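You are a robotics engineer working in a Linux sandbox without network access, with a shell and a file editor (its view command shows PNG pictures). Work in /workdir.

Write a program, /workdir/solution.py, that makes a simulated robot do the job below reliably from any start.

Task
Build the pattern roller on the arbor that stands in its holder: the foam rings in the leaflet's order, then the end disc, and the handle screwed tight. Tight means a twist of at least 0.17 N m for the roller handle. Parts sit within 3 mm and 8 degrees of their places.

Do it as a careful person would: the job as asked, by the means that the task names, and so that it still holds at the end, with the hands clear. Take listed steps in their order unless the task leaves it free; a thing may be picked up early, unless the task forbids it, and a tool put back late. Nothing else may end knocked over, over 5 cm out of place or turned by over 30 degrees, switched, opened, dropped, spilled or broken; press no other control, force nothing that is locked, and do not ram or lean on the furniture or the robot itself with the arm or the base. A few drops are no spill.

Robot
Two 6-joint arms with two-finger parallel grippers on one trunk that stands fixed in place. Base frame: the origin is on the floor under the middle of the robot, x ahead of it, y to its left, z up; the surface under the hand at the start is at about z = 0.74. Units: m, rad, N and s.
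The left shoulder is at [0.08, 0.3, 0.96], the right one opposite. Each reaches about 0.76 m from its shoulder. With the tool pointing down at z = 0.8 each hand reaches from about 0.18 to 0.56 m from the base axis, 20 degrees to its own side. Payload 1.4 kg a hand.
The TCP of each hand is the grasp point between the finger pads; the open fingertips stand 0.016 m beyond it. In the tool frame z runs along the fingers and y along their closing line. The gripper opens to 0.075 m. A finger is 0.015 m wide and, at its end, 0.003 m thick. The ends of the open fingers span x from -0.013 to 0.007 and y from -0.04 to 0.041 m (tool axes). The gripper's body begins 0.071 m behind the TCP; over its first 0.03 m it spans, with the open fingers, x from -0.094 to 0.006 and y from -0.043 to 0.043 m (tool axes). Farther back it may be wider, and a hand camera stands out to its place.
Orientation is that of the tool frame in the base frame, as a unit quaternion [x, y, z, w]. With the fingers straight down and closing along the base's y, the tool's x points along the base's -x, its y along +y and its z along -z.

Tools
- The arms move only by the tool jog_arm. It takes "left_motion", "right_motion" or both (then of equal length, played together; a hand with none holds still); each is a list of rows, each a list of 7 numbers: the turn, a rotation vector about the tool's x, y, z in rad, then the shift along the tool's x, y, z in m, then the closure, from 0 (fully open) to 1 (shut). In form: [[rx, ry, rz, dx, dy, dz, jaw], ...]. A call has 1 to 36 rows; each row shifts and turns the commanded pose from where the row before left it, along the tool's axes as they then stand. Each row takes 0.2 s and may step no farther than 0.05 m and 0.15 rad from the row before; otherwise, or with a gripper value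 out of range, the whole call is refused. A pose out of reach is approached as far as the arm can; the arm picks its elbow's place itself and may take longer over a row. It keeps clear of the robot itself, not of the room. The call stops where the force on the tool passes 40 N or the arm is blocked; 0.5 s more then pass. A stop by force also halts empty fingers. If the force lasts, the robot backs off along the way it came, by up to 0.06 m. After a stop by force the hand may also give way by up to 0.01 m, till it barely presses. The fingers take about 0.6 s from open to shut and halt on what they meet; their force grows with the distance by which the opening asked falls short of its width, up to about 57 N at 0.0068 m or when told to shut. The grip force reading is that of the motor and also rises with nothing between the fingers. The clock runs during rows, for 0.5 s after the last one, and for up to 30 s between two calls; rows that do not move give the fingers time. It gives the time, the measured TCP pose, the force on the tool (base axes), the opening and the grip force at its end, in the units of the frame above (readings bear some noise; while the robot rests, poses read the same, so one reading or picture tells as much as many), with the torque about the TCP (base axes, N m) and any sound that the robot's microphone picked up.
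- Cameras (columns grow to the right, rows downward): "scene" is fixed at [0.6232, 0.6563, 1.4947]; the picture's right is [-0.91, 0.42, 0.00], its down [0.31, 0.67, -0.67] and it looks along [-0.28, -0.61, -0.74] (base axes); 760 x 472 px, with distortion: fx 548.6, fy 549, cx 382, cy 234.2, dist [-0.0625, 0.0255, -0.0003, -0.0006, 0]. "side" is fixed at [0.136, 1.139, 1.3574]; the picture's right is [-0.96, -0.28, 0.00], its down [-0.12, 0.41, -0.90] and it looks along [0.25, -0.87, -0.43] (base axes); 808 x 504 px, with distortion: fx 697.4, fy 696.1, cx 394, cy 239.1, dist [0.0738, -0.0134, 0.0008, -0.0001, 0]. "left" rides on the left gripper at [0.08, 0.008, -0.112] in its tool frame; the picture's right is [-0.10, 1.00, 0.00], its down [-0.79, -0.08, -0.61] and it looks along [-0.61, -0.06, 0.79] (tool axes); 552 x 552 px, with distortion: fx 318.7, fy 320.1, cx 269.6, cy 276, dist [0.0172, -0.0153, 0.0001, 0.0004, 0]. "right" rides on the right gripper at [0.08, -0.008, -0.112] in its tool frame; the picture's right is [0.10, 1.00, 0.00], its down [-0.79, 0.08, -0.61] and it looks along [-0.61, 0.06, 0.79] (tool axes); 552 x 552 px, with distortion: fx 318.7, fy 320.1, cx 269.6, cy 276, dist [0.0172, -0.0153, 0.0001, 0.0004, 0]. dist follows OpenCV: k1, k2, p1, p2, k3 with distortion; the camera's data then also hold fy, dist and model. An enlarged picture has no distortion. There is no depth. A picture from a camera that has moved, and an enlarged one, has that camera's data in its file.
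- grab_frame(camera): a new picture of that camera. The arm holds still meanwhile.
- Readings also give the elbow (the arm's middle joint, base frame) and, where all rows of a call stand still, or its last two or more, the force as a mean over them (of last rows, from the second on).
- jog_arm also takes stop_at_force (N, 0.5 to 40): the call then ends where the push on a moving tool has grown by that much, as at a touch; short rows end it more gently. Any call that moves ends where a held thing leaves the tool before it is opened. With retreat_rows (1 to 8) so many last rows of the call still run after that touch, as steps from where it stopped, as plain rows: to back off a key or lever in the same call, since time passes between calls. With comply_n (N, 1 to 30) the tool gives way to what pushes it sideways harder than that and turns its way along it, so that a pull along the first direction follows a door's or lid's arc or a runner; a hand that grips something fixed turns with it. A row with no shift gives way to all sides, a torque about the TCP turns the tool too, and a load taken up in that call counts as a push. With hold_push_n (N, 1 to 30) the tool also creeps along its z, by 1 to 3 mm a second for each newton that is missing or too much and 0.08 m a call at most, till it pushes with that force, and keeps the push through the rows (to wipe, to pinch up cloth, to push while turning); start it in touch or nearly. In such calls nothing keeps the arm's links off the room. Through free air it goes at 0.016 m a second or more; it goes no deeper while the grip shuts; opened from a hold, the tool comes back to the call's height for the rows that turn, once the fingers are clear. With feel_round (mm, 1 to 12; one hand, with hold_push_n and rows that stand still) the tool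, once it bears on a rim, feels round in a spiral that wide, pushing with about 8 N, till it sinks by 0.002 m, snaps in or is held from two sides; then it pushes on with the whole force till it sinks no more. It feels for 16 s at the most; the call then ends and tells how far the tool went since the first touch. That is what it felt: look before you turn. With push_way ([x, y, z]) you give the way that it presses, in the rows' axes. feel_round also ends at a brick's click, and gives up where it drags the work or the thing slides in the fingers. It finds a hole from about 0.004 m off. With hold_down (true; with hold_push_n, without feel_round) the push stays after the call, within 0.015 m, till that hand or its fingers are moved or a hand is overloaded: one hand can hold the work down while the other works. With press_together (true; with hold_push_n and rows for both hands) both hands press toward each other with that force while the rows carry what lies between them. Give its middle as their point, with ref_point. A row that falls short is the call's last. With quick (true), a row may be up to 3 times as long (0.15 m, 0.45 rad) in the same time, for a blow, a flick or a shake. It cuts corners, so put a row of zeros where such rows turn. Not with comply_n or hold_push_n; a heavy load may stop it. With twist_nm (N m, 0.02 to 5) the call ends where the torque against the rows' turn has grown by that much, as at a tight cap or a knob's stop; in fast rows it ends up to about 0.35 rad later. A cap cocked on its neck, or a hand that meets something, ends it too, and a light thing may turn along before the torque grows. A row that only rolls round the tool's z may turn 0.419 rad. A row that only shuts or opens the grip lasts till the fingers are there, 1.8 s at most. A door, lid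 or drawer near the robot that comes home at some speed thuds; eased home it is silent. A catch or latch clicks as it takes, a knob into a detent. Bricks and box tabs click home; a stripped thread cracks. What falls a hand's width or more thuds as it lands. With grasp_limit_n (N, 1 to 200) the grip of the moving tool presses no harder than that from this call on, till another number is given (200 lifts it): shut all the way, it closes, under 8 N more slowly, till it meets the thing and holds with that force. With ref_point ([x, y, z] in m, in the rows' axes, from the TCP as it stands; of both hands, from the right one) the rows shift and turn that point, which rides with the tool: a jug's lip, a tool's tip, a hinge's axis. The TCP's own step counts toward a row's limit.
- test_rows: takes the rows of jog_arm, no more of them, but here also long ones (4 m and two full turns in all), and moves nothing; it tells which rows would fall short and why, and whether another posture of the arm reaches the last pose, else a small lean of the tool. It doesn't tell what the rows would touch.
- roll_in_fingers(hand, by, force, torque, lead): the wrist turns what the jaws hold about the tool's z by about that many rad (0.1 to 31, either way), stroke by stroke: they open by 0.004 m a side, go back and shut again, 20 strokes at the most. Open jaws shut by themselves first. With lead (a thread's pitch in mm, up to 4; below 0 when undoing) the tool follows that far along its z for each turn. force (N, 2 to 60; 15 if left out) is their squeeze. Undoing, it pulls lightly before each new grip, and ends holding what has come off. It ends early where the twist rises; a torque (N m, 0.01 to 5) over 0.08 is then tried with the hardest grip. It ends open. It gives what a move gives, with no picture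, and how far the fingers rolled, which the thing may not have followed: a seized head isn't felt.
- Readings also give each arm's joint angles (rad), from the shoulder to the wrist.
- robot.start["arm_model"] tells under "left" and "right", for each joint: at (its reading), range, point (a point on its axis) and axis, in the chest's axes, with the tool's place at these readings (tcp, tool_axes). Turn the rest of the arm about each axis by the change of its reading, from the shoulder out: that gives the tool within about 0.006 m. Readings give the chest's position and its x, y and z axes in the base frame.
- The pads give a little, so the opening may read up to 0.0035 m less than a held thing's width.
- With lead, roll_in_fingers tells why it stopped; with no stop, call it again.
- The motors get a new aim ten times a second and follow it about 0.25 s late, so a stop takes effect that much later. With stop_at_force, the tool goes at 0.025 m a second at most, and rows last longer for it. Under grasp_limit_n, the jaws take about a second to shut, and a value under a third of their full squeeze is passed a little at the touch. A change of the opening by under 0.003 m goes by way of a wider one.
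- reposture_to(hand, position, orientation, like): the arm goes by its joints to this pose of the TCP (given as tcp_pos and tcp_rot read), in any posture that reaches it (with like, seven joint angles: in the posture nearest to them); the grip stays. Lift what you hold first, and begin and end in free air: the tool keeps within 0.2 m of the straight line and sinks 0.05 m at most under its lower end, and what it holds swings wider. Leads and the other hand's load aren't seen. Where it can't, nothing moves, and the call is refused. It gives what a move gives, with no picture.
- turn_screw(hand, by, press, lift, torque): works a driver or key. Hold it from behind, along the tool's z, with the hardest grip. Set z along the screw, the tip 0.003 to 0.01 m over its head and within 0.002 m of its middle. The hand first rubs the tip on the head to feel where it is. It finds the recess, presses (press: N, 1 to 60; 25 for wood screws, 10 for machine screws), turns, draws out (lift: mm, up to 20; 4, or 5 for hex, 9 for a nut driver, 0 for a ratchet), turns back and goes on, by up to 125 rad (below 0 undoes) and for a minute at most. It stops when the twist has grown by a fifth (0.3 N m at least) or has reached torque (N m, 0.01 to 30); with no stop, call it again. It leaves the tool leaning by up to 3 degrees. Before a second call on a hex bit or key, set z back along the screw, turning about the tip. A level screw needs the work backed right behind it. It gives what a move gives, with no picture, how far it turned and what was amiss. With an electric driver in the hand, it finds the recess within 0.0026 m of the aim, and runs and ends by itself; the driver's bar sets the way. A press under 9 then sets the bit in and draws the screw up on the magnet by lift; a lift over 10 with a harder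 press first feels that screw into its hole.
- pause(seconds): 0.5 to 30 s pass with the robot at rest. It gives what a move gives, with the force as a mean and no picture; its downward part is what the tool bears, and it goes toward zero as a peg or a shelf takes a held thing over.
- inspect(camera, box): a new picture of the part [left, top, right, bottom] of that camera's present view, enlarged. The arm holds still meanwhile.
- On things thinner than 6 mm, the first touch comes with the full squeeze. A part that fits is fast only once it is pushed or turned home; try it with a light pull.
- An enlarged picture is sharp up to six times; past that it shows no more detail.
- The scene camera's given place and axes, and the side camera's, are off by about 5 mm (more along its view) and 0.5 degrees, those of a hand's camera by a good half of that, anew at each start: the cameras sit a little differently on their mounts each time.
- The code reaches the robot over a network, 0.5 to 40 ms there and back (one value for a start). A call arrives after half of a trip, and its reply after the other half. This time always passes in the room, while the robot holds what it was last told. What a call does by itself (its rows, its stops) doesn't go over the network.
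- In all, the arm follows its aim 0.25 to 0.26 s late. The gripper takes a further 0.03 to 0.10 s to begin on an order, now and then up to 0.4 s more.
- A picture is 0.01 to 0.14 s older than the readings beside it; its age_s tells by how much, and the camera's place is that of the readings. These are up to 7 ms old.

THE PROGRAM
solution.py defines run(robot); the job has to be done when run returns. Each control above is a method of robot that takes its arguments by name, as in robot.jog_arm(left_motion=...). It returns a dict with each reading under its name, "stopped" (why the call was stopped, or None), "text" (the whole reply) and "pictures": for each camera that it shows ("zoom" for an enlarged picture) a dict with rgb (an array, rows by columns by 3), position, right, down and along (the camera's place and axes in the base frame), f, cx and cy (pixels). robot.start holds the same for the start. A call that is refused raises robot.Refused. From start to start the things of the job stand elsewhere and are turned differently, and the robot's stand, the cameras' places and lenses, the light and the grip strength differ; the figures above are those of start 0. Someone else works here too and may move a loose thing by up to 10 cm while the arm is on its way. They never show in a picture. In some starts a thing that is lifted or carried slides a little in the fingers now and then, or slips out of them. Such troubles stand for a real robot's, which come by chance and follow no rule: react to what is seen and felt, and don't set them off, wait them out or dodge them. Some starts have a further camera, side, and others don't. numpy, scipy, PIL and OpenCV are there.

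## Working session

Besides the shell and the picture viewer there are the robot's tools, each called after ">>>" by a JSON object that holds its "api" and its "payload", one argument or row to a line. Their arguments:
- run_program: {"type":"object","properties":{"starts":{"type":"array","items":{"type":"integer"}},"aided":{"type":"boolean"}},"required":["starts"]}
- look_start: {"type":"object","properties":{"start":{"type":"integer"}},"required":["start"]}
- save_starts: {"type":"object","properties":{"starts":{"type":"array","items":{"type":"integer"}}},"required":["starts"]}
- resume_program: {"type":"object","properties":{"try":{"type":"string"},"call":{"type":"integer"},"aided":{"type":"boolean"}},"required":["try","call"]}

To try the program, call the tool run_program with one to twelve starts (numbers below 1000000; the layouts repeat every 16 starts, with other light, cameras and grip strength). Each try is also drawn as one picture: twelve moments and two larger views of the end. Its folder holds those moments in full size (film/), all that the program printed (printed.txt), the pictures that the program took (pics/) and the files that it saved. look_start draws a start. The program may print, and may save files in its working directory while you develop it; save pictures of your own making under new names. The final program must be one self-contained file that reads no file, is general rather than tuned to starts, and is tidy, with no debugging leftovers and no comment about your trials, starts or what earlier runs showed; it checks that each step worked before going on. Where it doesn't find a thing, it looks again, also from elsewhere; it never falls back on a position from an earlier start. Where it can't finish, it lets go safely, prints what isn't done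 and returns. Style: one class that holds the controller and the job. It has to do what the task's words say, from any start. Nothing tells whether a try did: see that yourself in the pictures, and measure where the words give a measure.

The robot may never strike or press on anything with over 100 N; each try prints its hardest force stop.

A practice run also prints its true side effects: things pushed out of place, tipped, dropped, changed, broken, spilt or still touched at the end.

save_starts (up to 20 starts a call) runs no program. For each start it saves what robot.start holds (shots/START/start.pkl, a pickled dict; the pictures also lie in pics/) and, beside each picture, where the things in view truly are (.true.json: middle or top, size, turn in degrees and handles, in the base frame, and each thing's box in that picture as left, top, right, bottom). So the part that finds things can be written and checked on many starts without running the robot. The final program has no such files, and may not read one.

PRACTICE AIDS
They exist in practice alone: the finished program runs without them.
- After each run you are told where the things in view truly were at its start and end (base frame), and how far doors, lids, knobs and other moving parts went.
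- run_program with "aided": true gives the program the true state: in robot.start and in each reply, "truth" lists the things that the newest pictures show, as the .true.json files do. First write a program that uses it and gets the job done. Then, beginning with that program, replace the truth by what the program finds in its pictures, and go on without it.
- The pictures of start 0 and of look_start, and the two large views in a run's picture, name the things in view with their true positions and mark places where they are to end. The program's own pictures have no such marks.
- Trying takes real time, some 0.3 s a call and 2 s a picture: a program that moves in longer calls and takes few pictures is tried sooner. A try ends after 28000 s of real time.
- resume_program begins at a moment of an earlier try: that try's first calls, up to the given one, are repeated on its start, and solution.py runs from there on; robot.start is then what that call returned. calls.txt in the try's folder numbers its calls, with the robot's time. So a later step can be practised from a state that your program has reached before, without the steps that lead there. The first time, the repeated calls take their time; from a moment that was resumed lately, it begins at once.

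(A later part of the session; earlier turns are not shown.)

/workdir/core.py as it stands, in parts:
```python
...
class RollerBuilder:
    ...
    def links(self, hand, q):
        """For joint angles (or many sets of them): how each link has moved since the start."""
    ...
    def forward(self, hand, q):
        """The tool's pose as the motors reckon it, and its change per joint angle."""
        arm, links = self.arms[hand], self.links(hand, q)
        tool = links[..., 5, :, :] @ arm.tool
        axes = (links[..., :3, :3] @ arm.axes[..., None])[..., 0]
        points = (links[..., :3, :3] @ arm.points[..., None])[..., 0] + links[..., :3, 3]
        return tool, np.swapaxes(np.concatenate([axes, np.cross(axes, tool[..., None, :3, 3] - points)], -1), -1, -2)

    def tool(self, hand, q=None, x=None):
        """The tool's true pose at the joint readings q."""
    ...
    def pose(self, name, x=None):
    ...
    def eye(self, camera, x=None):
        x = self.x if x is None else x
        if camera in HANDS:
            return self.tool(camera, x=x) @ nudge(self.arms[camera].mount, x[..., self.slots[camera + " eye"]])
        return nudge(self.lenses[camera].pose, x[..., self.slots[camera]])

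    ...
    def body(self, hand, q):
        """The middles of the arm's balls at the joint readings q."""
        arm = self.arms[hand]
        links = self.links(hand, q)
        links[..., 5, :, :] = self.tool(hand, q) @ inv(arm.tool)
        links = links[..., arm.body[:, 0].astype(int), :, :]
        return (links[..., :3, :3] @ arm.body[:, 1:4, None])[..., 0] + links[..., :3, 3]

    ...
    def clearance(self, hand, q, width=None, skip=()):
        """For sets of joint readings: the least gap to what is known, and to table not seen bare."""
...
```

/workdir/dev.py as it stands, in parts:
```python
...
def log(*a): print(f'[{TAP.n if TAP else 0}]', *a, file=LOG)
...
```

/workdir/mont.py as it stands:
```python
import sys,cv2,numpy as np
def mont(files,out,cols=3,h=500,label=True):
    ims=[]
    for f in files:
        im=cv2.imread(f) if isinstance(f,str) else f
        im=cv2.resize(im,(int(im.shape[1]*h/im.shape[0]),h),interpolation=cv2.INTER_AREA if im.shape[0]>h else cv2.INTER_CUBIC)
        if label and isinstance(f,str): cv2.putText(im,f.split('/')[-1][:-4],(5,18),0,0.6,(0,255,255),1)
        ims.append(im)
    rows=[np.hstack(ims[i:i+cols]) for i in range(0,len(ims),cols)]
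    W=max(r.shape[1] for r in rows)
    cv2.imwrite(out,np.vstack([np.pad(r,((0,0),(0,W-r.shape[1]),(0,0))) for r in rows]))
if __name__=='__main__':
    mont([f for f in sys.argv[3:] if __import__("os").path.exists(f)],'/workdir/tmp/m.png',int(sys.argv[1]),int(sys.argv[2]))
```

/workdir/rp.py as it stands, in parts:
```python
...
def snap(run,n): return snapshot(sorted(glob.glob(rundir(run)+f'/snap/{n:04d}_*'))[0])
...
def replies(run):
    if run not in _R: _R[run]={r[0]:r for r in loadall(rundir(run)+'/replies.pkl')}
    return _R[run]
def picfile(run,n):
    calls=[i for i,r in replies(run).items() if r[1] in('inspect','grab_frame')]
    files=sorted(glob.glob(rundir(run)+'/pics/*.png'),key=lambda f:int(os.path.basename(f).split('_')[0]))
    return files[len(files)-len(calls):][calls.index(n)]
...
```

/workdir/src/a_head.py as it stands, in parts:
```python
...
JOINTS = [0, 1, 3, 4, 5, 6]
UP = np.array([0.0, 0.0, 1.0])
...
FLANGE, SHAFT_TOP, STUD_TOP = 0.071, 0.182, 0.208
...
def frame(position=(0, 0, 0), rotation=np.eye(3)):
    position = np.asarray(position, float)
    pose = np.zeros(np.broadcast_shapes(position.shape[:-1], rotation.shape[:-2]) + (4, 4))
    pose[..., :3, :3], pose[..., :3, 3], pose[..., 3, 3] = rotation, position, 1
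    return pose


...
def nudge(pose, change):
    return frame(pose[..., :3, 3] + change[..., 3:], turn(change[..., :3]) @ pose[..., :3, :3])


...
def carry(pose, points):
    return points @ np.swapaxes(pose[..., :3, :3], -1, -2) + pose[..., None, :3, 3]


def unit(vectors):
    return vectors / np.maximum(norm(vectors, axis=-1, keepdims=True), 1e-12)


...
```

View /workdir/tmp/m.png

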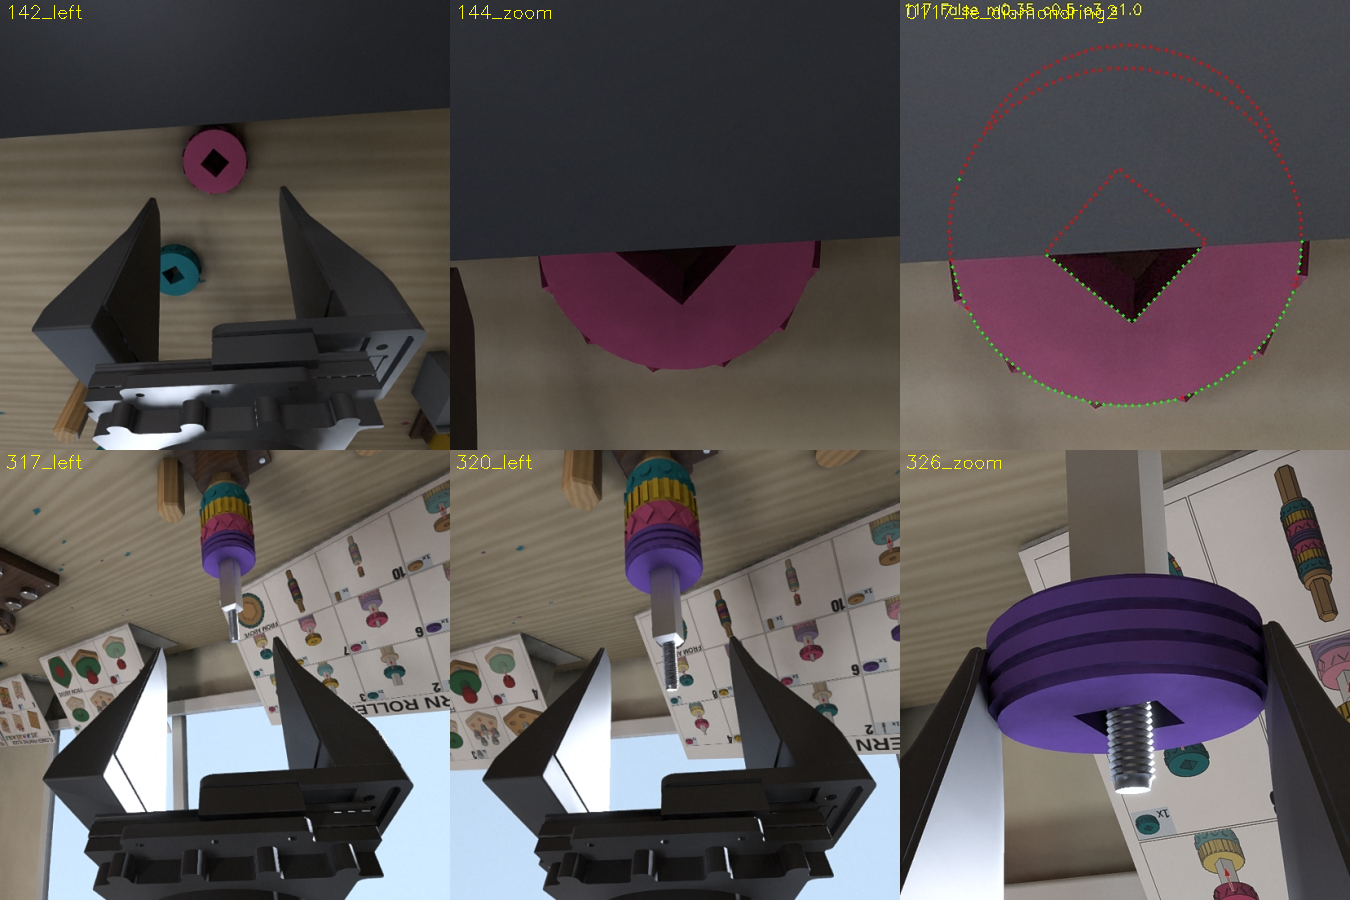

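```bash
cd /workdir && cat > ol <<'EOF'
#!/bin/bash
# ol run start [from] : outline
awk -F'[][]' -v a=${3:-0} -v b=${4:-99999} '$2>=a && $2<=b' /workdir/runs/$(printf %03d $1)_start$2/log.txt | grep -E '>>|!!|TEXT|DROPS|NOW|SLID|REFUSED|Error' | grep -v -E '>> (park|vantage|bring|line_up|mount|survey|anchor)|!! (fetch|mount|bring|start_thread) (the|a|test|some)' | sed -E 's/  +/ /g; s/ t=.*//; s/name=//; s/hand=//; s/grasp=//' | cut -c1-${W:-130}
EOF
chmod +x ol; for s in 26 27 30 39; do echo == $s; ./ol 17 $s | head -42; done
```

```text
== 26
[0] DROPS [(1, 'lift'), (0, 'lined'), (4, 'lift'), (7, 'carry'), (8, 'lined')]
[0] >> hunt ['holder']
[17] >> hunt ['dotted ring 1', 'ribbed ring 1', 'diamond ring 1', 'striped ring 1', 'diamond ring 2', 'ribbed ring 2', 'dotted rin
[17] >> fetch dotted
[17] >> pick cost=0.0 dotted ring 1 left [0.06, 0.44, 0.0] direct=True
[38] >> DROPPED dotted ring 1 lined
[38] NOW [([0.46, 0.099, 0.819], 90.0, 0), ([0.609, 0.076, 0.748], 20.0, 0)]
[38] >> free_hands
[40] >> set_down left
[41] TEXT stopped in row 14 (left hand): the held thing left the tool; the commanded pose is now the measured one ['stopped in row
[42] !! set_down the left arm fell short: out of reach
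[42] !! free_hands the left arm fell short: out of reach
[42] >> free_hands
[45] >> check_arbor
[47] >> fetch dotted
[47] >> pick cost=0.09 dotted ring 2 left [-0.56, 0.52, 0.0] direct=True
[60] >> free_hands
[61] >> set_down left
[69] >> check_arbor
[71] >> fetch dotted
[71] >> pick cost=0.02 dotted ring 2 left [0.39, 0.44, 0.0] direct=True
[84] >> free_hands
[85] >> set_down left
[93] >> check_arbor
[95] >> fetch dotted
[95] >> pick cost=0.0 dotted ring 2 left [0.21, 0.44, 0.0] direct=True
[108] >> free_hands
[109] >> set_down left
== 27
[0] DROPS [(2, 'lined'), (4, 'over'), (3, 'lift'), (7, 'carry'), (8, 'over')]
[0] >> hunt ['holder']
[16] >> hunt ['dotted ring 1', 'ribbed ring 1', 'diamond ring 1', 'striped ring 1', 'diamond ring 2', 'ribbed ring 2', 'dotted rin
[16] >> fetch dotted
[16] >> pick cost=0.01 dotted ring 1 left [0.04, 0.44, 0.0] direct=True
[41] >> fetch ribbed
[41] >> pick cost=0.02 ribbed ring 2 left [-0.11, 0.44, 0.0] direct=True
[68] >> fetch diamond
[68] >> pick cost=0.01 diamond ring 2 left [0.16, 0.44, 0.0] direct=True
[94] >> DROPPED diamond ring 2 lined
[94] NOW [([0.498, 0.295, 0.748], -129.0, 0), ([0.51, 0.15, 0.851], 90.0, 0)]
[94] >> free_hands
[96] >> set_down left
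[97] TEXT stopped in row 14 (left hand): the held thing left the tool; the commanded pose is now the measured one ['stopped in row
[98] !! set_down the left arm fell short: out of reach
[98] !! free_hands the left arm fell short: out of reach
[98] >> free_hands
[101] >> check_arbor
[103] >> fetch diamond
[103] >> pick cost=0.04 diamond ring 1 left [0.43, 0.44, 0.0] direct=True
[111] SLID diamond ring 1 [-1.8 -0.1 -4.2] [-2.0 0.1 0.6]
[115] >> free_hands
[116] >> set_down left
[124] >> check_arbor
[126] >> fetch diamond
[126] >> pick cost=0.0 diamond ring 1 left [0.09, 0.44, 0.0] direct=True
[138] >> free_hands
[139] >> set_down left
[147] >> check_arbor
[149] >> fetch diamond
[149] >> pick cost=0.0 diamond ring 1 left [0.15, 0.44, 0.0] direct=True
[161] >> free_hands
[162] >> set_down left
== 30
[0] DROPS [(4, 'lined'), (5, 'over'), (2, 'lift'), (7, 'lift'), (8, 'lined')]
[0] >> hunt ['holder']
[16] >> hunt ['dotted ring 1', 'ribbed ring 1', 'diamond ring 1', 'striped ring 1', 'diamond ring 2', 'ribbed ring 2', 'dotted rin
[16] >> fetch dotted
[16] >> pick cost=0.0 dotted ring 2 right [-0.54, 0.44, 0.0] direct=True
[18] >> pick cost=0.16 dotted ring 1 right [0.34, 0.59, 0.0] direct=True
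[43] >> fetch ribbed
[43] >> pick cost=0.01 ribbed ring 2 right [-0.48, 0.44, 0.0] direct=True
[66] >> fetch diamond
[66] >> pick cost=0.04 diamond ring 1 right [0.07, 0.44, 0.0] direct=True
[78] >> DROPPED diamond ring 1 lift
[78] NOW [([0.447, -0.085, 0.748], 48.0, 0), ([0.549, -0.484, 0.748], -10.0, 0)]
[78] >> free_hands
[81] >> check_arbor
[83] >> fetch diamond
[83] >> pick cost=0.06 diamond ring 2 right [-0.71, 0.44, 0.0] direct=True
[107] >> fetch striped
[107] >> pick cost=0.03 striped ring 1 right [0.52, 0.44, 0.0] direct=True
[130] >> fetch diamond
[130] >> pick cost=0.03 diamond ring 1 right [0.15, 0.44, 0.0] direct=True
[150] >> DROPPED diamond ring 1 lined
[150] NOW [([0.502, -0.361, 0.883], 45.0, 0), ([0.503, -0.361, 0.851], 45.0, 0)]
[150] >> free_hands
[153] >> set_down right
[154] TEXT stopped in row 15 (right hand): the held thing left the tool; the commanded pose is now the measured one ['stopped in r
[155] !! set_down the right arm fell short: out of reach
[155] !! free_hands the right arm fell short: out of reach
[155] >> free_hands
[158] >> check_arbor
[160] >> fetch diamond
[160] >> hunt ['diamond ring 1']
[162] >> free_hands
[164] >> check_arbor
[164] >> fetch diamond
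[164] >> free_hands
[166] >> check_arbor
[166] >> fetch diamond
[166] >> free_hands
== 39
[0] DROPS [(4, 'lift'), (5, 'lined'), (6, 'lined'), (7, 'lift'), (8, 'lined')]
[0] >> hunt ['holder']
[17] >> hunt ['dotted ring 1', 'ribbed ring 1', 'diamond ring 1', 'striped ring 1', 'diamond ring 2', 'ribbed ring 2', 'dotted rin
[17] >> fetch dotted
[17] >> pick cost=0.0 dotted ring 1 right [1.04, 0.44, 0.0] direct=True
[42] >> fetch ribbed
[42] >> pick cost=0.0 ribbed ring 1 right [0.13, 0.44, 0.0] direct=True
[61] SLID ribbed ring 1 [ 0.1 -2.3 0.7] [-0.1 0.0 2.2]
[83] >> fetch diamond
[83] >> pick cost=0.05 diamond ring 2 right [-0.4, 0.44, 0.0] direct=True
[107] >> fetch striped
[107] >> pick cost=0.19 striped ring 1 right [0.56, 0.44, 0.0] direct=True
[123] SLID striped ring 1 [-0.4 1.9 0.4] [1.9 0.1 1.2]
[141] >> fetch diamond
[141] >> pick cost=0.06 diamond ring 1 left [-0.87, 0.52, 0.0] direct=True
[154] >> DROPPED diamond ring 1 lift
[154] NOW [([0.582, 0.114, 0.748], 171.0, 0), ([0.46, -0.05, 0.851], 90.0, 0)]
[154] >> free_hands
[157] >> check_arbor
[160] >> fetch diamond
[160] >> pick cost=0.09 diamond ring 1 left [-0.96, 0.52, 0.0] direct=True
[193] >> fetch ribbed
[193] >> pick cost=0.23 ribbed ring 2 left [0.86, 0.52, 0.0] direct=True
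[220] >> DROPPED ribbed ring 2 lined
[220] NOW [([0.46, -0.05, 0.835], 2.0, 0), ([0.46, -0.051, 0.899], 180.0, 0)]
[220] >> free_hands
[222] >> set_down left
[223] TEXT stopped in row 23 (left hand): the arm was blocked; the commanded pose is now the measured one ['stopped in row 23 (lef
[224] !! set_down the left arm fell short: out of reach
[224] !! free_hands the left arm fell short: out of reach
[224] >> free_hands
[225] >> set_down left
[226] TEXT stopped in row 13 (left hand): the arm was blocked; the commanded pose is now the measured one ['stopped in row 13 (lef
[227] !! set_down the left arm fell short: out of reach
[227] !! free_hands the left arm fell short: out of reach
[227] >> free_hands
[228] >> set_down left
[229] TEXT stopped in row 13 (left hand): the arm was blocked; the commanded pose is now the measured one ['stopped in row 13 (lef
[230] !! set_down the left arm fell short: out of reach
[230] !! free_hands the left arm fell short: out of reach
[230] >> free_hands
[231] >> set_down left
```

```bash
cd /workdir && sed -i 's/|!! (fetch|mount|bring|start_thread) (the|a|test|some)/|!! (fetch|bring|line_up|free_hands) (the|a|test|some)|!! .* test drop/' ol; for s in 29 35 32; do echo == $s; ./ol 17 $s 16 | head -44; done
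```

```text
== 29
[26] SLID dotted ring 2 [0.6 4.6 0.8] [2.6 0.1 2.3]
[51] >> fetch ribbed
[51] >> pick cost=0.99 ribbed ring 1 right [0.74, 0.72, 0.0] direct=True
[66] >> DROPPED ribbed ring 1 over
[66] NOW [([0.561, 0.002, 0.921], 0.0, 16), ([0.552, 0.242, 0.748], -23.0, 0)]
[66] >> free_hands
[69] >> check_arbor
[71] >> fetch ribbed
[71] >> pick cost=1.44 ribbed ring 2 left [-0.9, 0.72, 0.0] direct=True
[99] !! mount the ribbed ring 2 is not seen on its seat
[99] >> free_hands
[101] >> check_arbor
[105] >> fetch ribbed
[105] >> pick cost=2.46 ribbed ring 1 right [0.54, 0.87, 0.0] direct=True
[113] !! pick the ribbed ring 1 is not seen in the right hand
[113] >> free_hands
[116] >> set_down right
[124] >> check_arbor
[126] >> fetch ribbed
[126] >> pick cost=0.73 ribbed ring 1 right [0.28, 0.72, 0.0] direct=True
[153] >> fetch diamond
[153] >> pick cost=0.72 diamond ring 1 right [0.06, 0.72, 0.0] direct=True
[168] >> DROPPED diamond ring 1 over
[168] NOW [([0.689, -0.072, 0.748], -32.0, 0), ([0.56, 0.0, 0.867], -90.0, 0)]
[168] >> free_hands
[171] >> check_arbor
[173] >> fetch diamond
[173] >> pick cost=1.44 diamond ring 1 right [0.54, 0.72, 0.0] direct=True
[200] !! mount the diamond ring 1 is not seen on its seat
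[200] >> free_hands
[202] >> check_arbor
[204] >> fetch diamond
[204] >> pick cost=1.63 diamond ring 2 right [0.35, 0.82, 0.0] direct=True
[212] !! pick the diamond ring 2 is not seen in the right hand
[212] >> free_hands
[214] >> set_down right
[222] >> check_arbor
[222] >> fetch diamond
[222] >> pick cost=0.74 diamond ring 2 right [0.02, 0.72, 0.0] direct=True
[233] SLID diamond ring 2 [0.0 4.1 0.2] [1.9 0.0 0.9]
[252] !! mount the diamond ring 2 is not seen on its seat
[252] >> free_hands
[254] >> check_arbor
[256] >> fetch diamond
== 35
[38] >> fetch ribbed
[38] >> pick cost=0.18 ribbed ring 1 left [0.46, 0.35, 0.0] direct=True
[66] >> fetch diamond
[66] >> pick cost=0.08 diamond ring 1 left [0.9, 0.35, 0.0] direct=True
[93] >> fetch striped
[93] >> pick cost=1.76 striped ring 1 left [0.11, 0.77, 0.0] direct=True
[99] TEXT None ['the left forearm leant on something, up to 7 N']
[100] TEXT None ['the left forearm leant on something, up to 5 N']
[101] TEXT None ['the left forearm leant on something, up to 9 N']
[101] !! pick something is in the left hand's way
[101] >> free_hands
[104] >> check_arbor
[104] >> fetch striped
[104] >> pick cost=2.16 striped ring 1 left [0.12, 0.82, 0.0] direct=True
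[127] >> DROPPED striped ring 1 over
[127] NOW [([0.51, 0.15, 0.867], -90.0, 0)]
[127] >> free_hands
[130] >> check_arbor
[132] >> fetch diamond
[132] >> pick cost=0.22 diamond ring 2 left [0.17, 0.52, 0.0] direct=True
[146] TEXT None ['heard: thud']
[148] >> DROPPED diamond ring 2 carry
[148] NOW [([0.51, 0.15, 0.851], -90.0, 0), ([0.508, 0.242, 0.748], 0.0, 0)]
[148] >> free_hands
[151] >> check_arbor
[153] >> fetch diamond
[153] >> pick cost=1.4 diamond ring 2 left [-0.23, 0.59, 0.0] direct=True
[161] !! pick the diamond ring 2 is not seen in the left hand
[161] >> free_hands
[163] >> set_down left
[171] >> check_arbor
[173] >> fetch diamond
[173] >> hunt ['diamond ring 2']
[175] >> pick cost=0.32 diamond ring 2 left [-1.34, 0.52, 0.0] direct=True
[202] !! mount the diamond ring 2 is not seen on its seat
[202] >> free_hands
[204] >> check_arbor
[206] >> fetch diamond
[206] >> pick cost=1.65 diamond ring 2 left [-0.05, 0.66, 0.0] direct=True
[236] !! mount the diamond ring 2 is not seen on its seat
[236] >> free_hands
[238] >> check_arbor
[240] >> fetch diamond
[240] >> pick cost=1.61 diamond ring 2 left [-0.23, 0.66, 0.0] direct=True
== 32
[27] !! mount a pose is out of the left arm's reach
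[27] >> free_hands
[28] >> set_down left
[36] >> check_arbor
[36] >> fetch dotted
[36] >> pick cost=0.0 dotted ring 1 left [0.06, 0.44, 0.0] direct=True
[50] !! mount a pose is out of the left arm's reach
[50] >> free_hands
[51] >> set_down left
[59] >> check_arbor
[59] >> fetch dotted
[59] >> pick cost=0.0 dotted ring 1 left [0.06, 0.44, 0.0] direct=True
[73] TEXT None ['heard: thud']
[75] >> DROPPED dotted ring 1 carry
[75] NOW [([0.497, 0.156, 0.763], -170.0, 132), ([0.522, -0.01, 0.748], 173.0, 0)]
[75] >> free_hands
[78] >> check_arbor
[80] >> fetch dotted
[80] >> pick cost=0.02 dotted ring 2 left [-0.49, 0.44, 0.0] direct=True
[112] >> fetch ribbed
[112] >> pick cost=0.06 ribbed ring 1 left [-0.49, 0.44, 0.0] direct=True
[123] >> DROPPED ribbed ring 1 lift
[123] NOW [([0.311, -0.186, 0.748], -170.0, 0), ([0.335, 0.307, 0.748], 166.0, 0)]
[123] >> free_hands
[126] >> check_arbor
[128] >> fetch ribbed
[128] >> pick cost=0.06 ribbed ring 2 left [-1.61, 0.44, 0.0] direct=True
[154] >> fetch diamond
[154] >> pick cost=0.02 diamond ring 1 left [0.04, 0.44, 0.0] direct=True
[181] >> fetch striped
[181] >> pick cost=0.7 striped ring 1 right [0.92, 0.72, 0.0] direct=True
[205] >> fetch diamond
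[205] >> pick cost=0.04 diamond ring 2 left [-0.32, 0.52, 0.0] direct=True
[232] >> fetch ribbed
[232] >> pick cost=3.84 ribbed ring 1 right [0.96, 0.99, 0.0] direct=False
[242] !! pick the ribbed ring 1 is not seen in the right hand
[242] >> free_hands
[245] TEXT stopped in row 9 (right hand): the held thing left the tool; the commanded pose is now the measured one ['stopped in ro
[246] >> free_hands
[249] >> check_arbor
[252] >> fetch ribbed
[252] >> hunt ['ribbed ring 1']
[255] >> pick cost=0.05 ribbed ring 1 left [-0.49, 0.44, 0.0] direct=True
[283] >> fetch dotted
```

```bash
cd /workdir && ./lg 17 35 93 127 'moved|obs' | head -40;  ./lg 17 32 232 246 'moved|obs.*True' | head -30; python3 -c "
from rp import *
from mont import mont
A=(17,35);B=(17,32);C=(17,29)
mont([picfile(A,95),picfile(A,104),picfile(B,238) if replies(B)[238][1]!='jog_arm' else picfile(B,237),picfile(B,242),picfile(C,71),picfile(C,173)],'tmp/m.png',3,450)
"
```

```text
[93] >> fetch striped
[93] >> pick cost=1.76 name=striped ring 1 hand=left grasp=[0.11, 0.77, 0.0] direct=True
[93] >> park right
[94] travel left 3 err [ 1.2 10.1 20.8 -26.4 0.4 1.0] [ -0.8 -0.3 -10.9] mv 
[94] >> anchor left
[97] travel left 3 err [ 1.5 -5.2 9.8 5.2 1.8 2.3] [-2.5 0.3 -0.9] mv 
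[99] TEXT None ['the left forearm leant on something, up to 7 N']
[99] travel left 2 err [ -0.6 -6.3 -27.9 6.9 -2.2 1.2] [ 6.1 -2.8 13.3] mv 
[100] TEXT None ['the left forearm leant on something, up to 5 N']
[100] travel left 1 err [ -0.4 -14.3 -19.2 1.4 -0.5 -0.2] [ 6.5 -2.8 15.8] mv [ 0.0 15.7 0.0 20.7 1.5 0.0]
[101] TEXT None ['the left forearm leant on something, up to 9 N']
[101] travel left 1 err [ -0.5 -24.2 19.2 -19.7 0.1 1.9] [ 3.8 -1.4 10.4] mv [ 0.0 22.5 0.0 14.8 0.0 2.1]
[101] !! pick something is in the left hand's way
[101] !! fetch something is in the left hand's way
[101] >> free_hands
[103] travel left 2 err [ 0.6 -31.0 -12.1 -9.9 0.4 -1.4] [ 8.0 -4.0 25.4] mv 
[104] >> check_arbor
[104] >> park right
[104] >> fetch striped
[104] >> pick cost=2.16 name=striped ring 1 hand=left grasp=[0.12, 0.82, 0.0] direct=True
[104] >> park right
[105] travel left 1 err [ -0.5 -11.9 3.1 -12.9 0.1 0.7] [ 3.2 -1.2 8.0] mv 
[107] travel left 4 err [ -0.4 6.1 14.5 -10.2 0.1 -0.1] [-2.5 1.5 -7.9] mv 
[109] travel left 1 err [ 0.5 -2.2 -7.6 5.7 3.1 2.2] [ 1.2 -0.5 3.6] mv [ 0.9 28.0 -4.4 -33.6 2.2 1.6]
[110] travel left 1 err [ 0.7 3.6 -18.7 1.4 -0.2 0.1] [ 3.5 -2.1 4.5] mv [0.0 5.5 0.0 0.0 0.0 0.0]
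[111] travel left 1 err [ 2.1 -5.0 -7.2 11.1 -0.8 2.4] [ 0.1 -1.8 4.3] mv [ -4.6 0.0 0.0 25.7 -16.1 2.6]
[112] travel left 1 err [ 0.6 -4.5 -2.2 5.1 2.8 0.5] [ 0.4 -0.2 3.1] mv [ 0.0 10.9 0.0 -12.0 9.2 -5.5]
[113] travel left 1 err [-0.2 -5.3 0.1 -3.4 -0.1 0.1] [ 1.6 -0.6 3.7] mv [ 0.0 5.6 0.0 -3.7 0.0 0.0]
[114] travel left 1 err [-0.0 -0.5 -8.3 0.9 1.1 -0.1] [ 1.9 -0.7 3.3] mv [ 0.0 4.9 0.0 4.1 -1.2 0.0]
[115] travel left 1 err [ 1.2 -5.0 1.4 0.6 -0.6 0.0] [ 0.2 -1.0 2.5] mv [ 0.0 3.8 0.0 6.6 -1.1 0.0]
[116] travel left 1 err [ 0.3 1.1 -11.7 2.1 -1.0 -2.0] [ 2.1 -1.3 3.3] mv [0.0 4.3 0.0 0.0 5.0 3.1]
[117] travel left 1 err [ 1.9 0.7 -12.3 4.2 -0.6 0.0] [ 1.6 -2.2 3.6] mv [0.0 4.3 0.0 5.5 2.5 0.0]
[119] travel left 4 err [ -0.1 -10.8 9.7 -12.5 0.6 0.2] [ 1.7 -0.6 4.7] mv 
[120] >> mount left
[120] >> bring left
[121] travel left 3 err [-4.5 9.7 13.4 -2.4 -2.4 -2.4] [-1.6 2.4 -9.0] mv 
[124] seen rel [ 1.1 -0.3 0.4] [ 2.8 -0.7 220.4] F [0.0, 1.4, -1.1] [0.05, 0.01, 0.0] w 0.0464 16.7
[127] >> DROPPED striped ring 1 over
[127] NOW [([0.51, 0.15, 0.867], -90.0, 0)]
[127] !! mount test drop
[232] >> fetch ribbed
[232] >> pick cost=3.84 name=ribbed ring 1 hand=right grasp=[0.96, 0.99, 0.0] direct=False
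[232] >> park left
[233] travel left 2 err [-9.8 -4.9 -2.9 7.0 -1.0 6.8] [-1.9 -1.0 1.5] mv 
[234] travel right 2 err [ 5.2 4.3 -4.5 0.9 -2.7 -3.5] [-1.6 2.9 -0.7] mv 
[236] travel right 3 err [-1.5 2.5 -4.1 1.8 -3.5 -0.2] [ 0.7 0.2 -0.1] mv 
[238] travel right 2 err [-3.1 1.2 9.8 -2.5 -3.3 1.1] [-1.4 -2.8 -3.7] mv 
[239] travel right 1 err [ 1.4 -1.1 0.5 -0.2 0.8 0.1] [-0.4 0.5 0.4] mv [ 0.0 0.0 0.0 -20.6 -7.7 0.0]
[241] travel right 4 err [ 1.4 101.3 9.0 -47.6 4.0 -3.1] [ -2.7 -2.9 -50.1] mv 
[242] obs right ribbed ring 1: None m0.39 c0.00 o0.9 s0.40
[242] !! pick the ribbed ring 1 is not seen in the right hand
[242] !! fetch the ribbed ring 1 is not seen in the right hand
[242] >> free_hands
[245] TEXT stopped in row 9 (right hand): the held thing left the tool; the commanded pose is now the measured one ['stopped in row 9 (right hand): th
[245] >> anchor right
[246] !! free_hands the right arm fell short: out of reach
[246] >> free_handsTraceback (most recent call last):
  File "<string>", line 5, in <module>
    mont([picfile(A,95),picfile(A,104),picfile(B,238) if replies(B)[238][1]!='jog_arm' else picfile(B,237),picfile(B,242),picfile(C,71),picfile(C,173)],'tmp/m.png',3,450)
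          ~~~~~~~^^^^^^
  File "/workdir/rp.py", line 27, in picfile
    return files[len(files)-len(calls):][calls.index(n)]
                                         ~~~~~~~~~~~^^^
ValueError: 95 is not in list
```

View /workdir/tmp/m.png

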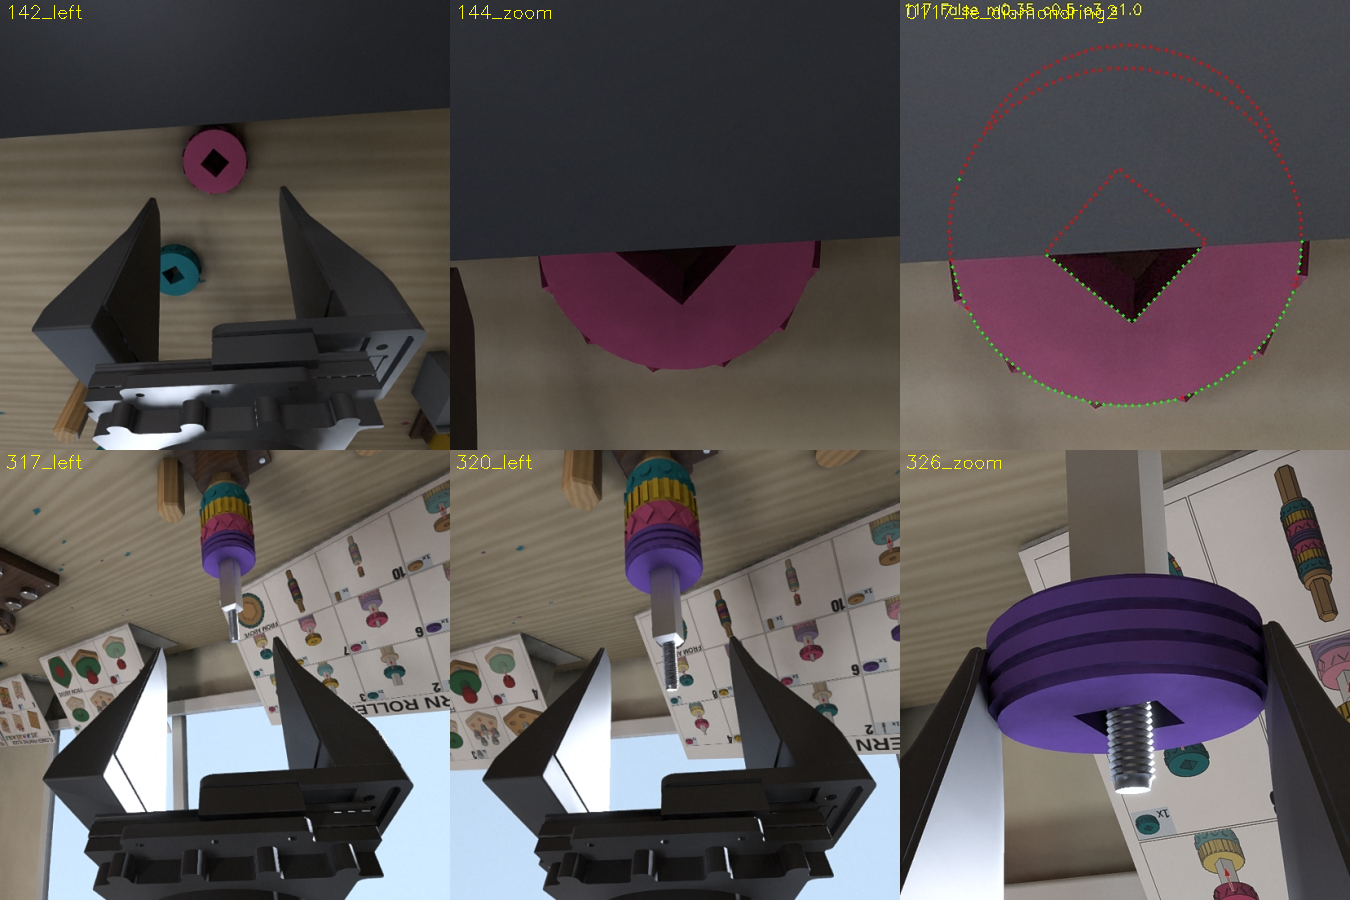

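```bash
cd /workdir && cat >> rp.py <<'EOF'
def nextpic(run,n):
    return picfile(run,min(i for i,r in replies(run).items() if i>=n and r[1] in('inspect','grab_frame')))
EOF
cat > pv.py <<'EOF'
# pv.py cols h run:start:call ...   (next picture at or after the call) or file names
import sys
from rp import *
from mont import mont
fs=[]
for a in sys.argv[3:]:
    if a.count(':')==2:
        r,s,c=map(int,a.split(':')); fs.append(nextpic((r,s),c))
    else: fs.append(a)
mont(fs,'tmp/m.png',int(sys.argv[1]),int(sys.argv[2]))
EOF
python3 pv.py 3 450 17:35:95 17:35:105 17:32:235 17:32:242 17:29:71 17:29:173; ls runs/017_start35/film
```

```text
00_0s.png
01_48s.png
02_82s.png
03_98s.png
04_134s.png
05_179s.png
06_224s.png
07_284s.png
08_367s.png
09_436s.png
10_582s.png
11_714s.png
```

View /workdir/tmp/m.png

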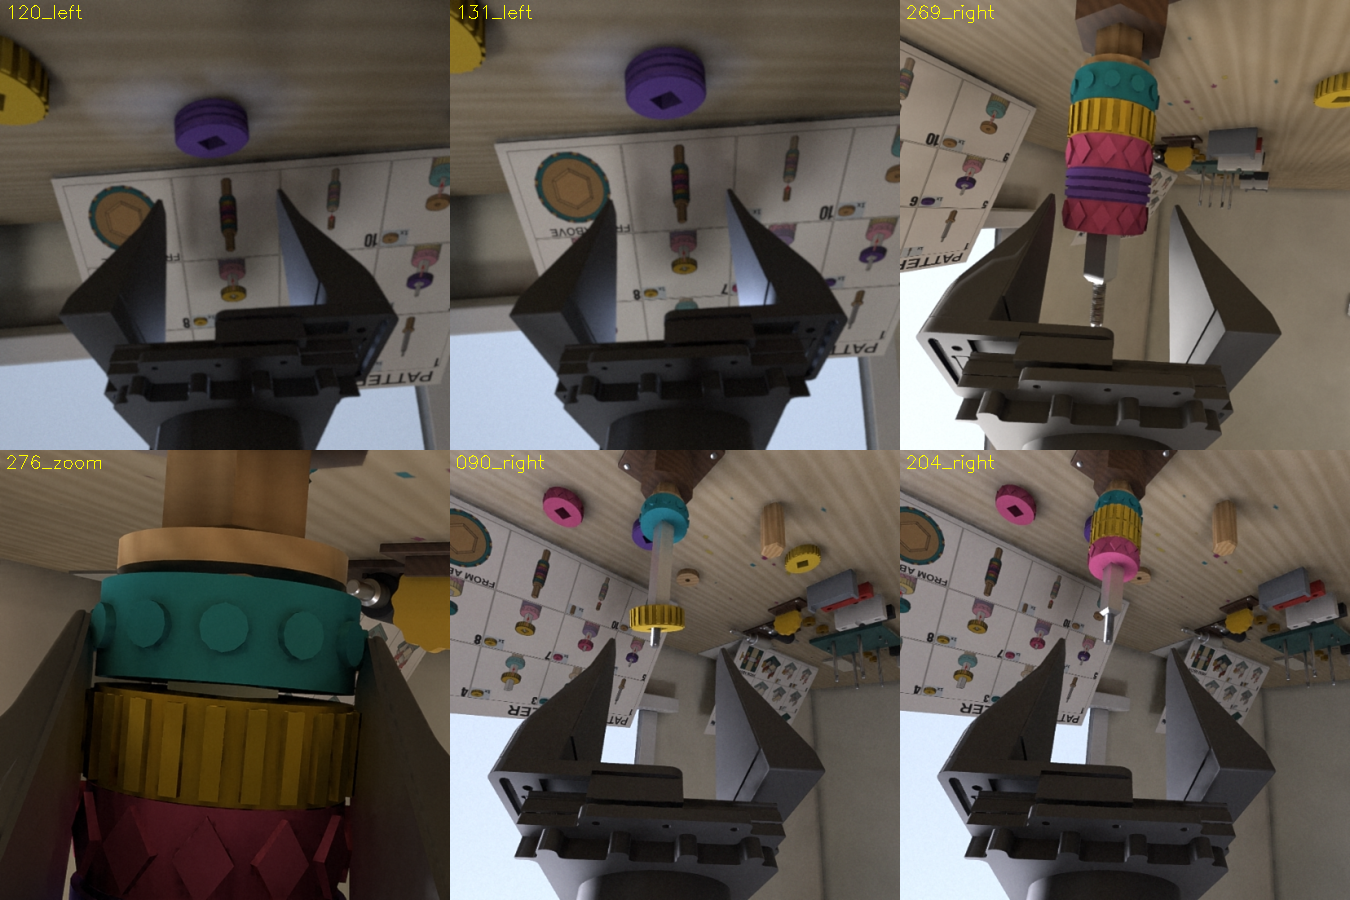

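```bash
cd /workdir && python3 -c "
from rp import *
R=(17,35)
b=snap(R,101)
np.set_printoptions(precision=3)
print(b.arms['left'].q, b.tool('left')[:3,3], b.pose('striped ring 1')[:3,3], b.pose('holder')[:3,3])
B=b.body('left',b.arms['left'].q)
for l,p,r in zip(b.arms['left'].body[:,0],B,b.arms['left'].body[:,4]):
    if l<5 or r>0.03: print(int(l),p,r)
print(b.clearance('left',b.arms['left'].q[None],None,('striped ring 1','table')))
for n in (96,99,101):
    r=replies(R)[n][3]; print(r['text'][:100] if n==0 else '', r.get('left_contact_force'), r.get('left_elbow'))
for t in replies(R)[0][3]['truth']: print(t['name'],t.get('centre'),t.get('size'),t.get('yaw'),t.get('tilt'))
"; python3 mont.py 2 500 runs/017_start35/film/0[34]*
```

```text
[0.408 1.361 0.588 0.403 1.923 0.414] [0.687 0.088 0.769] [0.692 0.090 0.740] [0.509 0.155 0.740]
0 [0.060 0.300 0.919] 0.04
0 [0.060 0.300 0.879] 0.04
1 [0.079 0.292 0.960] 0.04
1 [0.112 0.277 0.968] 0.04
1 [0.146 0.263 0.976] 0.04
1 [0.180 0.248 0.983] 0.04
1 [0.214 0.234 0.991] 0.04
1 [0.248 0.219 0.999] 0.04
1 [0.282 0.204 1.007] 0.04
1 [0.316 0.190 1.015] 0.04
2 [0.316 0.190 1.015] 0.04
2 [0.378 0.163 1.046] 0.04
2 [0.406 0.151 1.035] 0.04
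2 [0.434 0.139 1.024] 0.04
2 [0.461 0.127 1.013] 0.04
2 [0.489 0.115 1.002] 0.04
2 [0.517 0.103 0.991] 0.04
2 [0.545 0.090 0.980] 0.04
3 [0.628 0.054 0.967] 0.04
3 [0.582 0.075 0.968] 0.04
5 [0.590 0.078 0.932] 0.034
5 [0.614 0.081 0.907] 0.034
5 [0.638 0.083 0.882] 0.034
(array([0.021]), array([0.072]))
 None None
 [-0.1, 0.4, 0.2] [0.315, 0.189, 1.0149]
 [-10.5, 4.8, 0.7] [0.315, 0.189, 1.0149]
dotted ring [0.363, 0.109, 0.748] [0.048, 0.048, 0.016] 106.0 0
ribbed ring [0.639, -0.015, 0.748] [0.048, 0.048, 0.016] -41.0 0
diamond pattern ring [0.31, 0.396, 0.748] [0.048, 0.048, 0.016] -7.0 0
striped ring [0.692, 0.084, 0.748] [0.048, 0.048, 0.016] -58.0 0
diamond pattern ring [0.434, 0.08, 0.748] [0.048, 0.048, 0.016] -6.0 0
ribbed ring [0.568, 0.223, 0.748] [0.048, 0.048, 0.016] 162.0 0
dotted ring [0.485, 0.409, 0.748] [0.048, 0.048, 0.016] 156.0 0
end disc [0.684, 0.268, 0.745] [0.04, 0.04, 0.01] 103.0 0
roller handle [0.527, 0.016, 0.77] [0.024, 0.028, 0.06] 137.0 0
ball castor [0.45, -0.316, 0.759] [0.024, 0.024, 0.027] 90.0 0
ball castor [0.45, -0.26, 0.759] [0.024, 0.024, 0.027] 90.0 0
ball castor [0.51, -0.288, 0.759] [0.024, 0.024, 0.027] 90.0 0
ball castor [0.45, -0.204, 0.759] [0.024, 0.024, 0.027] 90.0 0
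ball castor [0.51, -0.232, 0.759] [0.024, 0.024, 0.027] 90.0 0
baren sole [0.5, -0.45, 0.784] [0.123, 0.117, 0.059] -90.0 0
roller arbor [0.51, 0.15, 0.847] [0.04, 0.04, 0.202] -90.0 0
```

View /workdir/tmp/m.png

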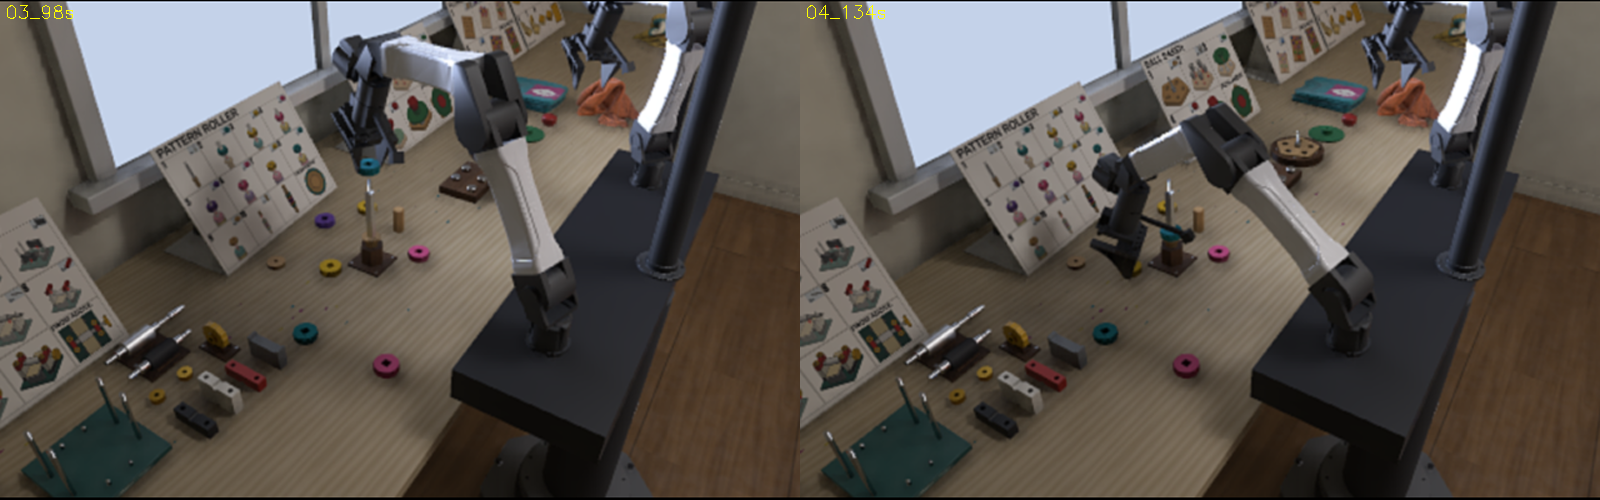

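```bash
cd /workdir && python3 -c "
from rp import *
R=(17,35)
b=snap(R,101); h='left'; arm=b.arms[h]
np.set_printoptions(precision=3)
x=b.x
off,sag,sl,base=(x[b.slots[f'{h} {n}']] for n in ('offsets','sag','slack','base'))
print(off,sag,base)
top=np.array([.51,.15,.948])
for n in (97,99,100,101,103,107,109,110,112,114,116,117):
    r=replies(R)[n][3]; q=np.array(r['left_joint angles'])[JOINTS]
    T,J=b.forward(h,q)
    tau=J.T@np.r_[r['left_ft_torque'],r['left_contact_force']]
    out=[]
    for qq,B,tp in ((q,np.eye(4),top),(q+off+sag*J[5],nudge(frame(arm.points[0]),base)@inv(frame(arm.points[0])),carry(b.pose('arbor'),STUD_TOP*UP)[0])):
        L=B@b.links(h,qq)
        e,w=carry(L[2],arm.points[2:4]); ax=L[2][:3,:3]@arm.axes[2]; u=unit(w-e); v=np.cross(u,ax)
        out.append(np.array([u,ax,v])@(tp-e))
    print(n,'lean' in r['text'],*out,tau, norm(w-e))
"
```

```text
[-0.004  0.019 -0.001  0.058 -0.014 -0.014] [ 0.000 -0.009 -0.012 -0.055  0.002  0.000] [ 0.005 -0.019 -0.000  0.013  0.005 -0.002]
97 False [ 0.206  0.041 -0.050] [ 0.193  0.034 -0.047] [-0.583  1.602  1.748  1.326  0.236 -0.170] 0.2522139171417786
99 True [ 0.202  0.041 -0.040] [ 0.189  0.034 -0.036] [-0.220 -0.132 -0.066 -0.025  0.057 -0.007] 0.2522139171417786
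100 True [ 0.201  0.041 -0.042] [ 0.188  0.034 -0.039] [ 0.438 -0.310 -0.092  0.063 -0.081  0.033] 0.2522139171417785
101 True [ 0.202  0.041 -0.040] [ 0.189  0.034 -0.036] [-0.621  1.467  2.282  2.057  0.392 -0.244] 0.2522139171417786
103 False [ 0.199  0.041 -0.083] [ 0.187  0.034 -0.077] [-0.374 -0.890  0.510  1.219  0.384 -0.175] 0.2522139171417786
107 False [ 0.216  0.044 -0.038] [ 0.203  0.037 -0.036] [-0.595  1.950  2.087  1.356  0.231 -0.188] 0.25221391714177865
109 False [ 0.213  0.045 -0.029] [ 0.200  0.038 -0.027] [-0.282  0.508  1.321  1.148  0.244 -0.126] 0.2522139171417787
110 False [ 0.211  0.045 -0.029] [ 0.199  0.038 -0.027] [ 0.377 -1.004 -1.273 -0.933 -0.182  0.133] 0.25221391714177877
112 False [ 0.211  0.044 -0.030] [ 0.198  0.037 -0.028] [-0.459  0.153  0.502  0.474  0.218 -0.113] 0.25221391714177854
114 False [ 0.210  0.044 -0.030] [ 0.198  0.037 -0.028] [ 1.240 -1.705 -2.761 -2.192 -0.598  0.294] 0.25221391714177865
116 False [ 0.210  0.045 -0.031] [ 0.197  0.038 -0.028] [ 0.935 -1.043 -1.802 -1.464 -0.445  0.163] 0.2522139171417786
117 False [ 0.209  0.046 -0.031] [ 0.196  0.039 -0.029] [ 0.010  0.119  0.067  0.018  0.005 -0.021] 0.25221391714177865
```

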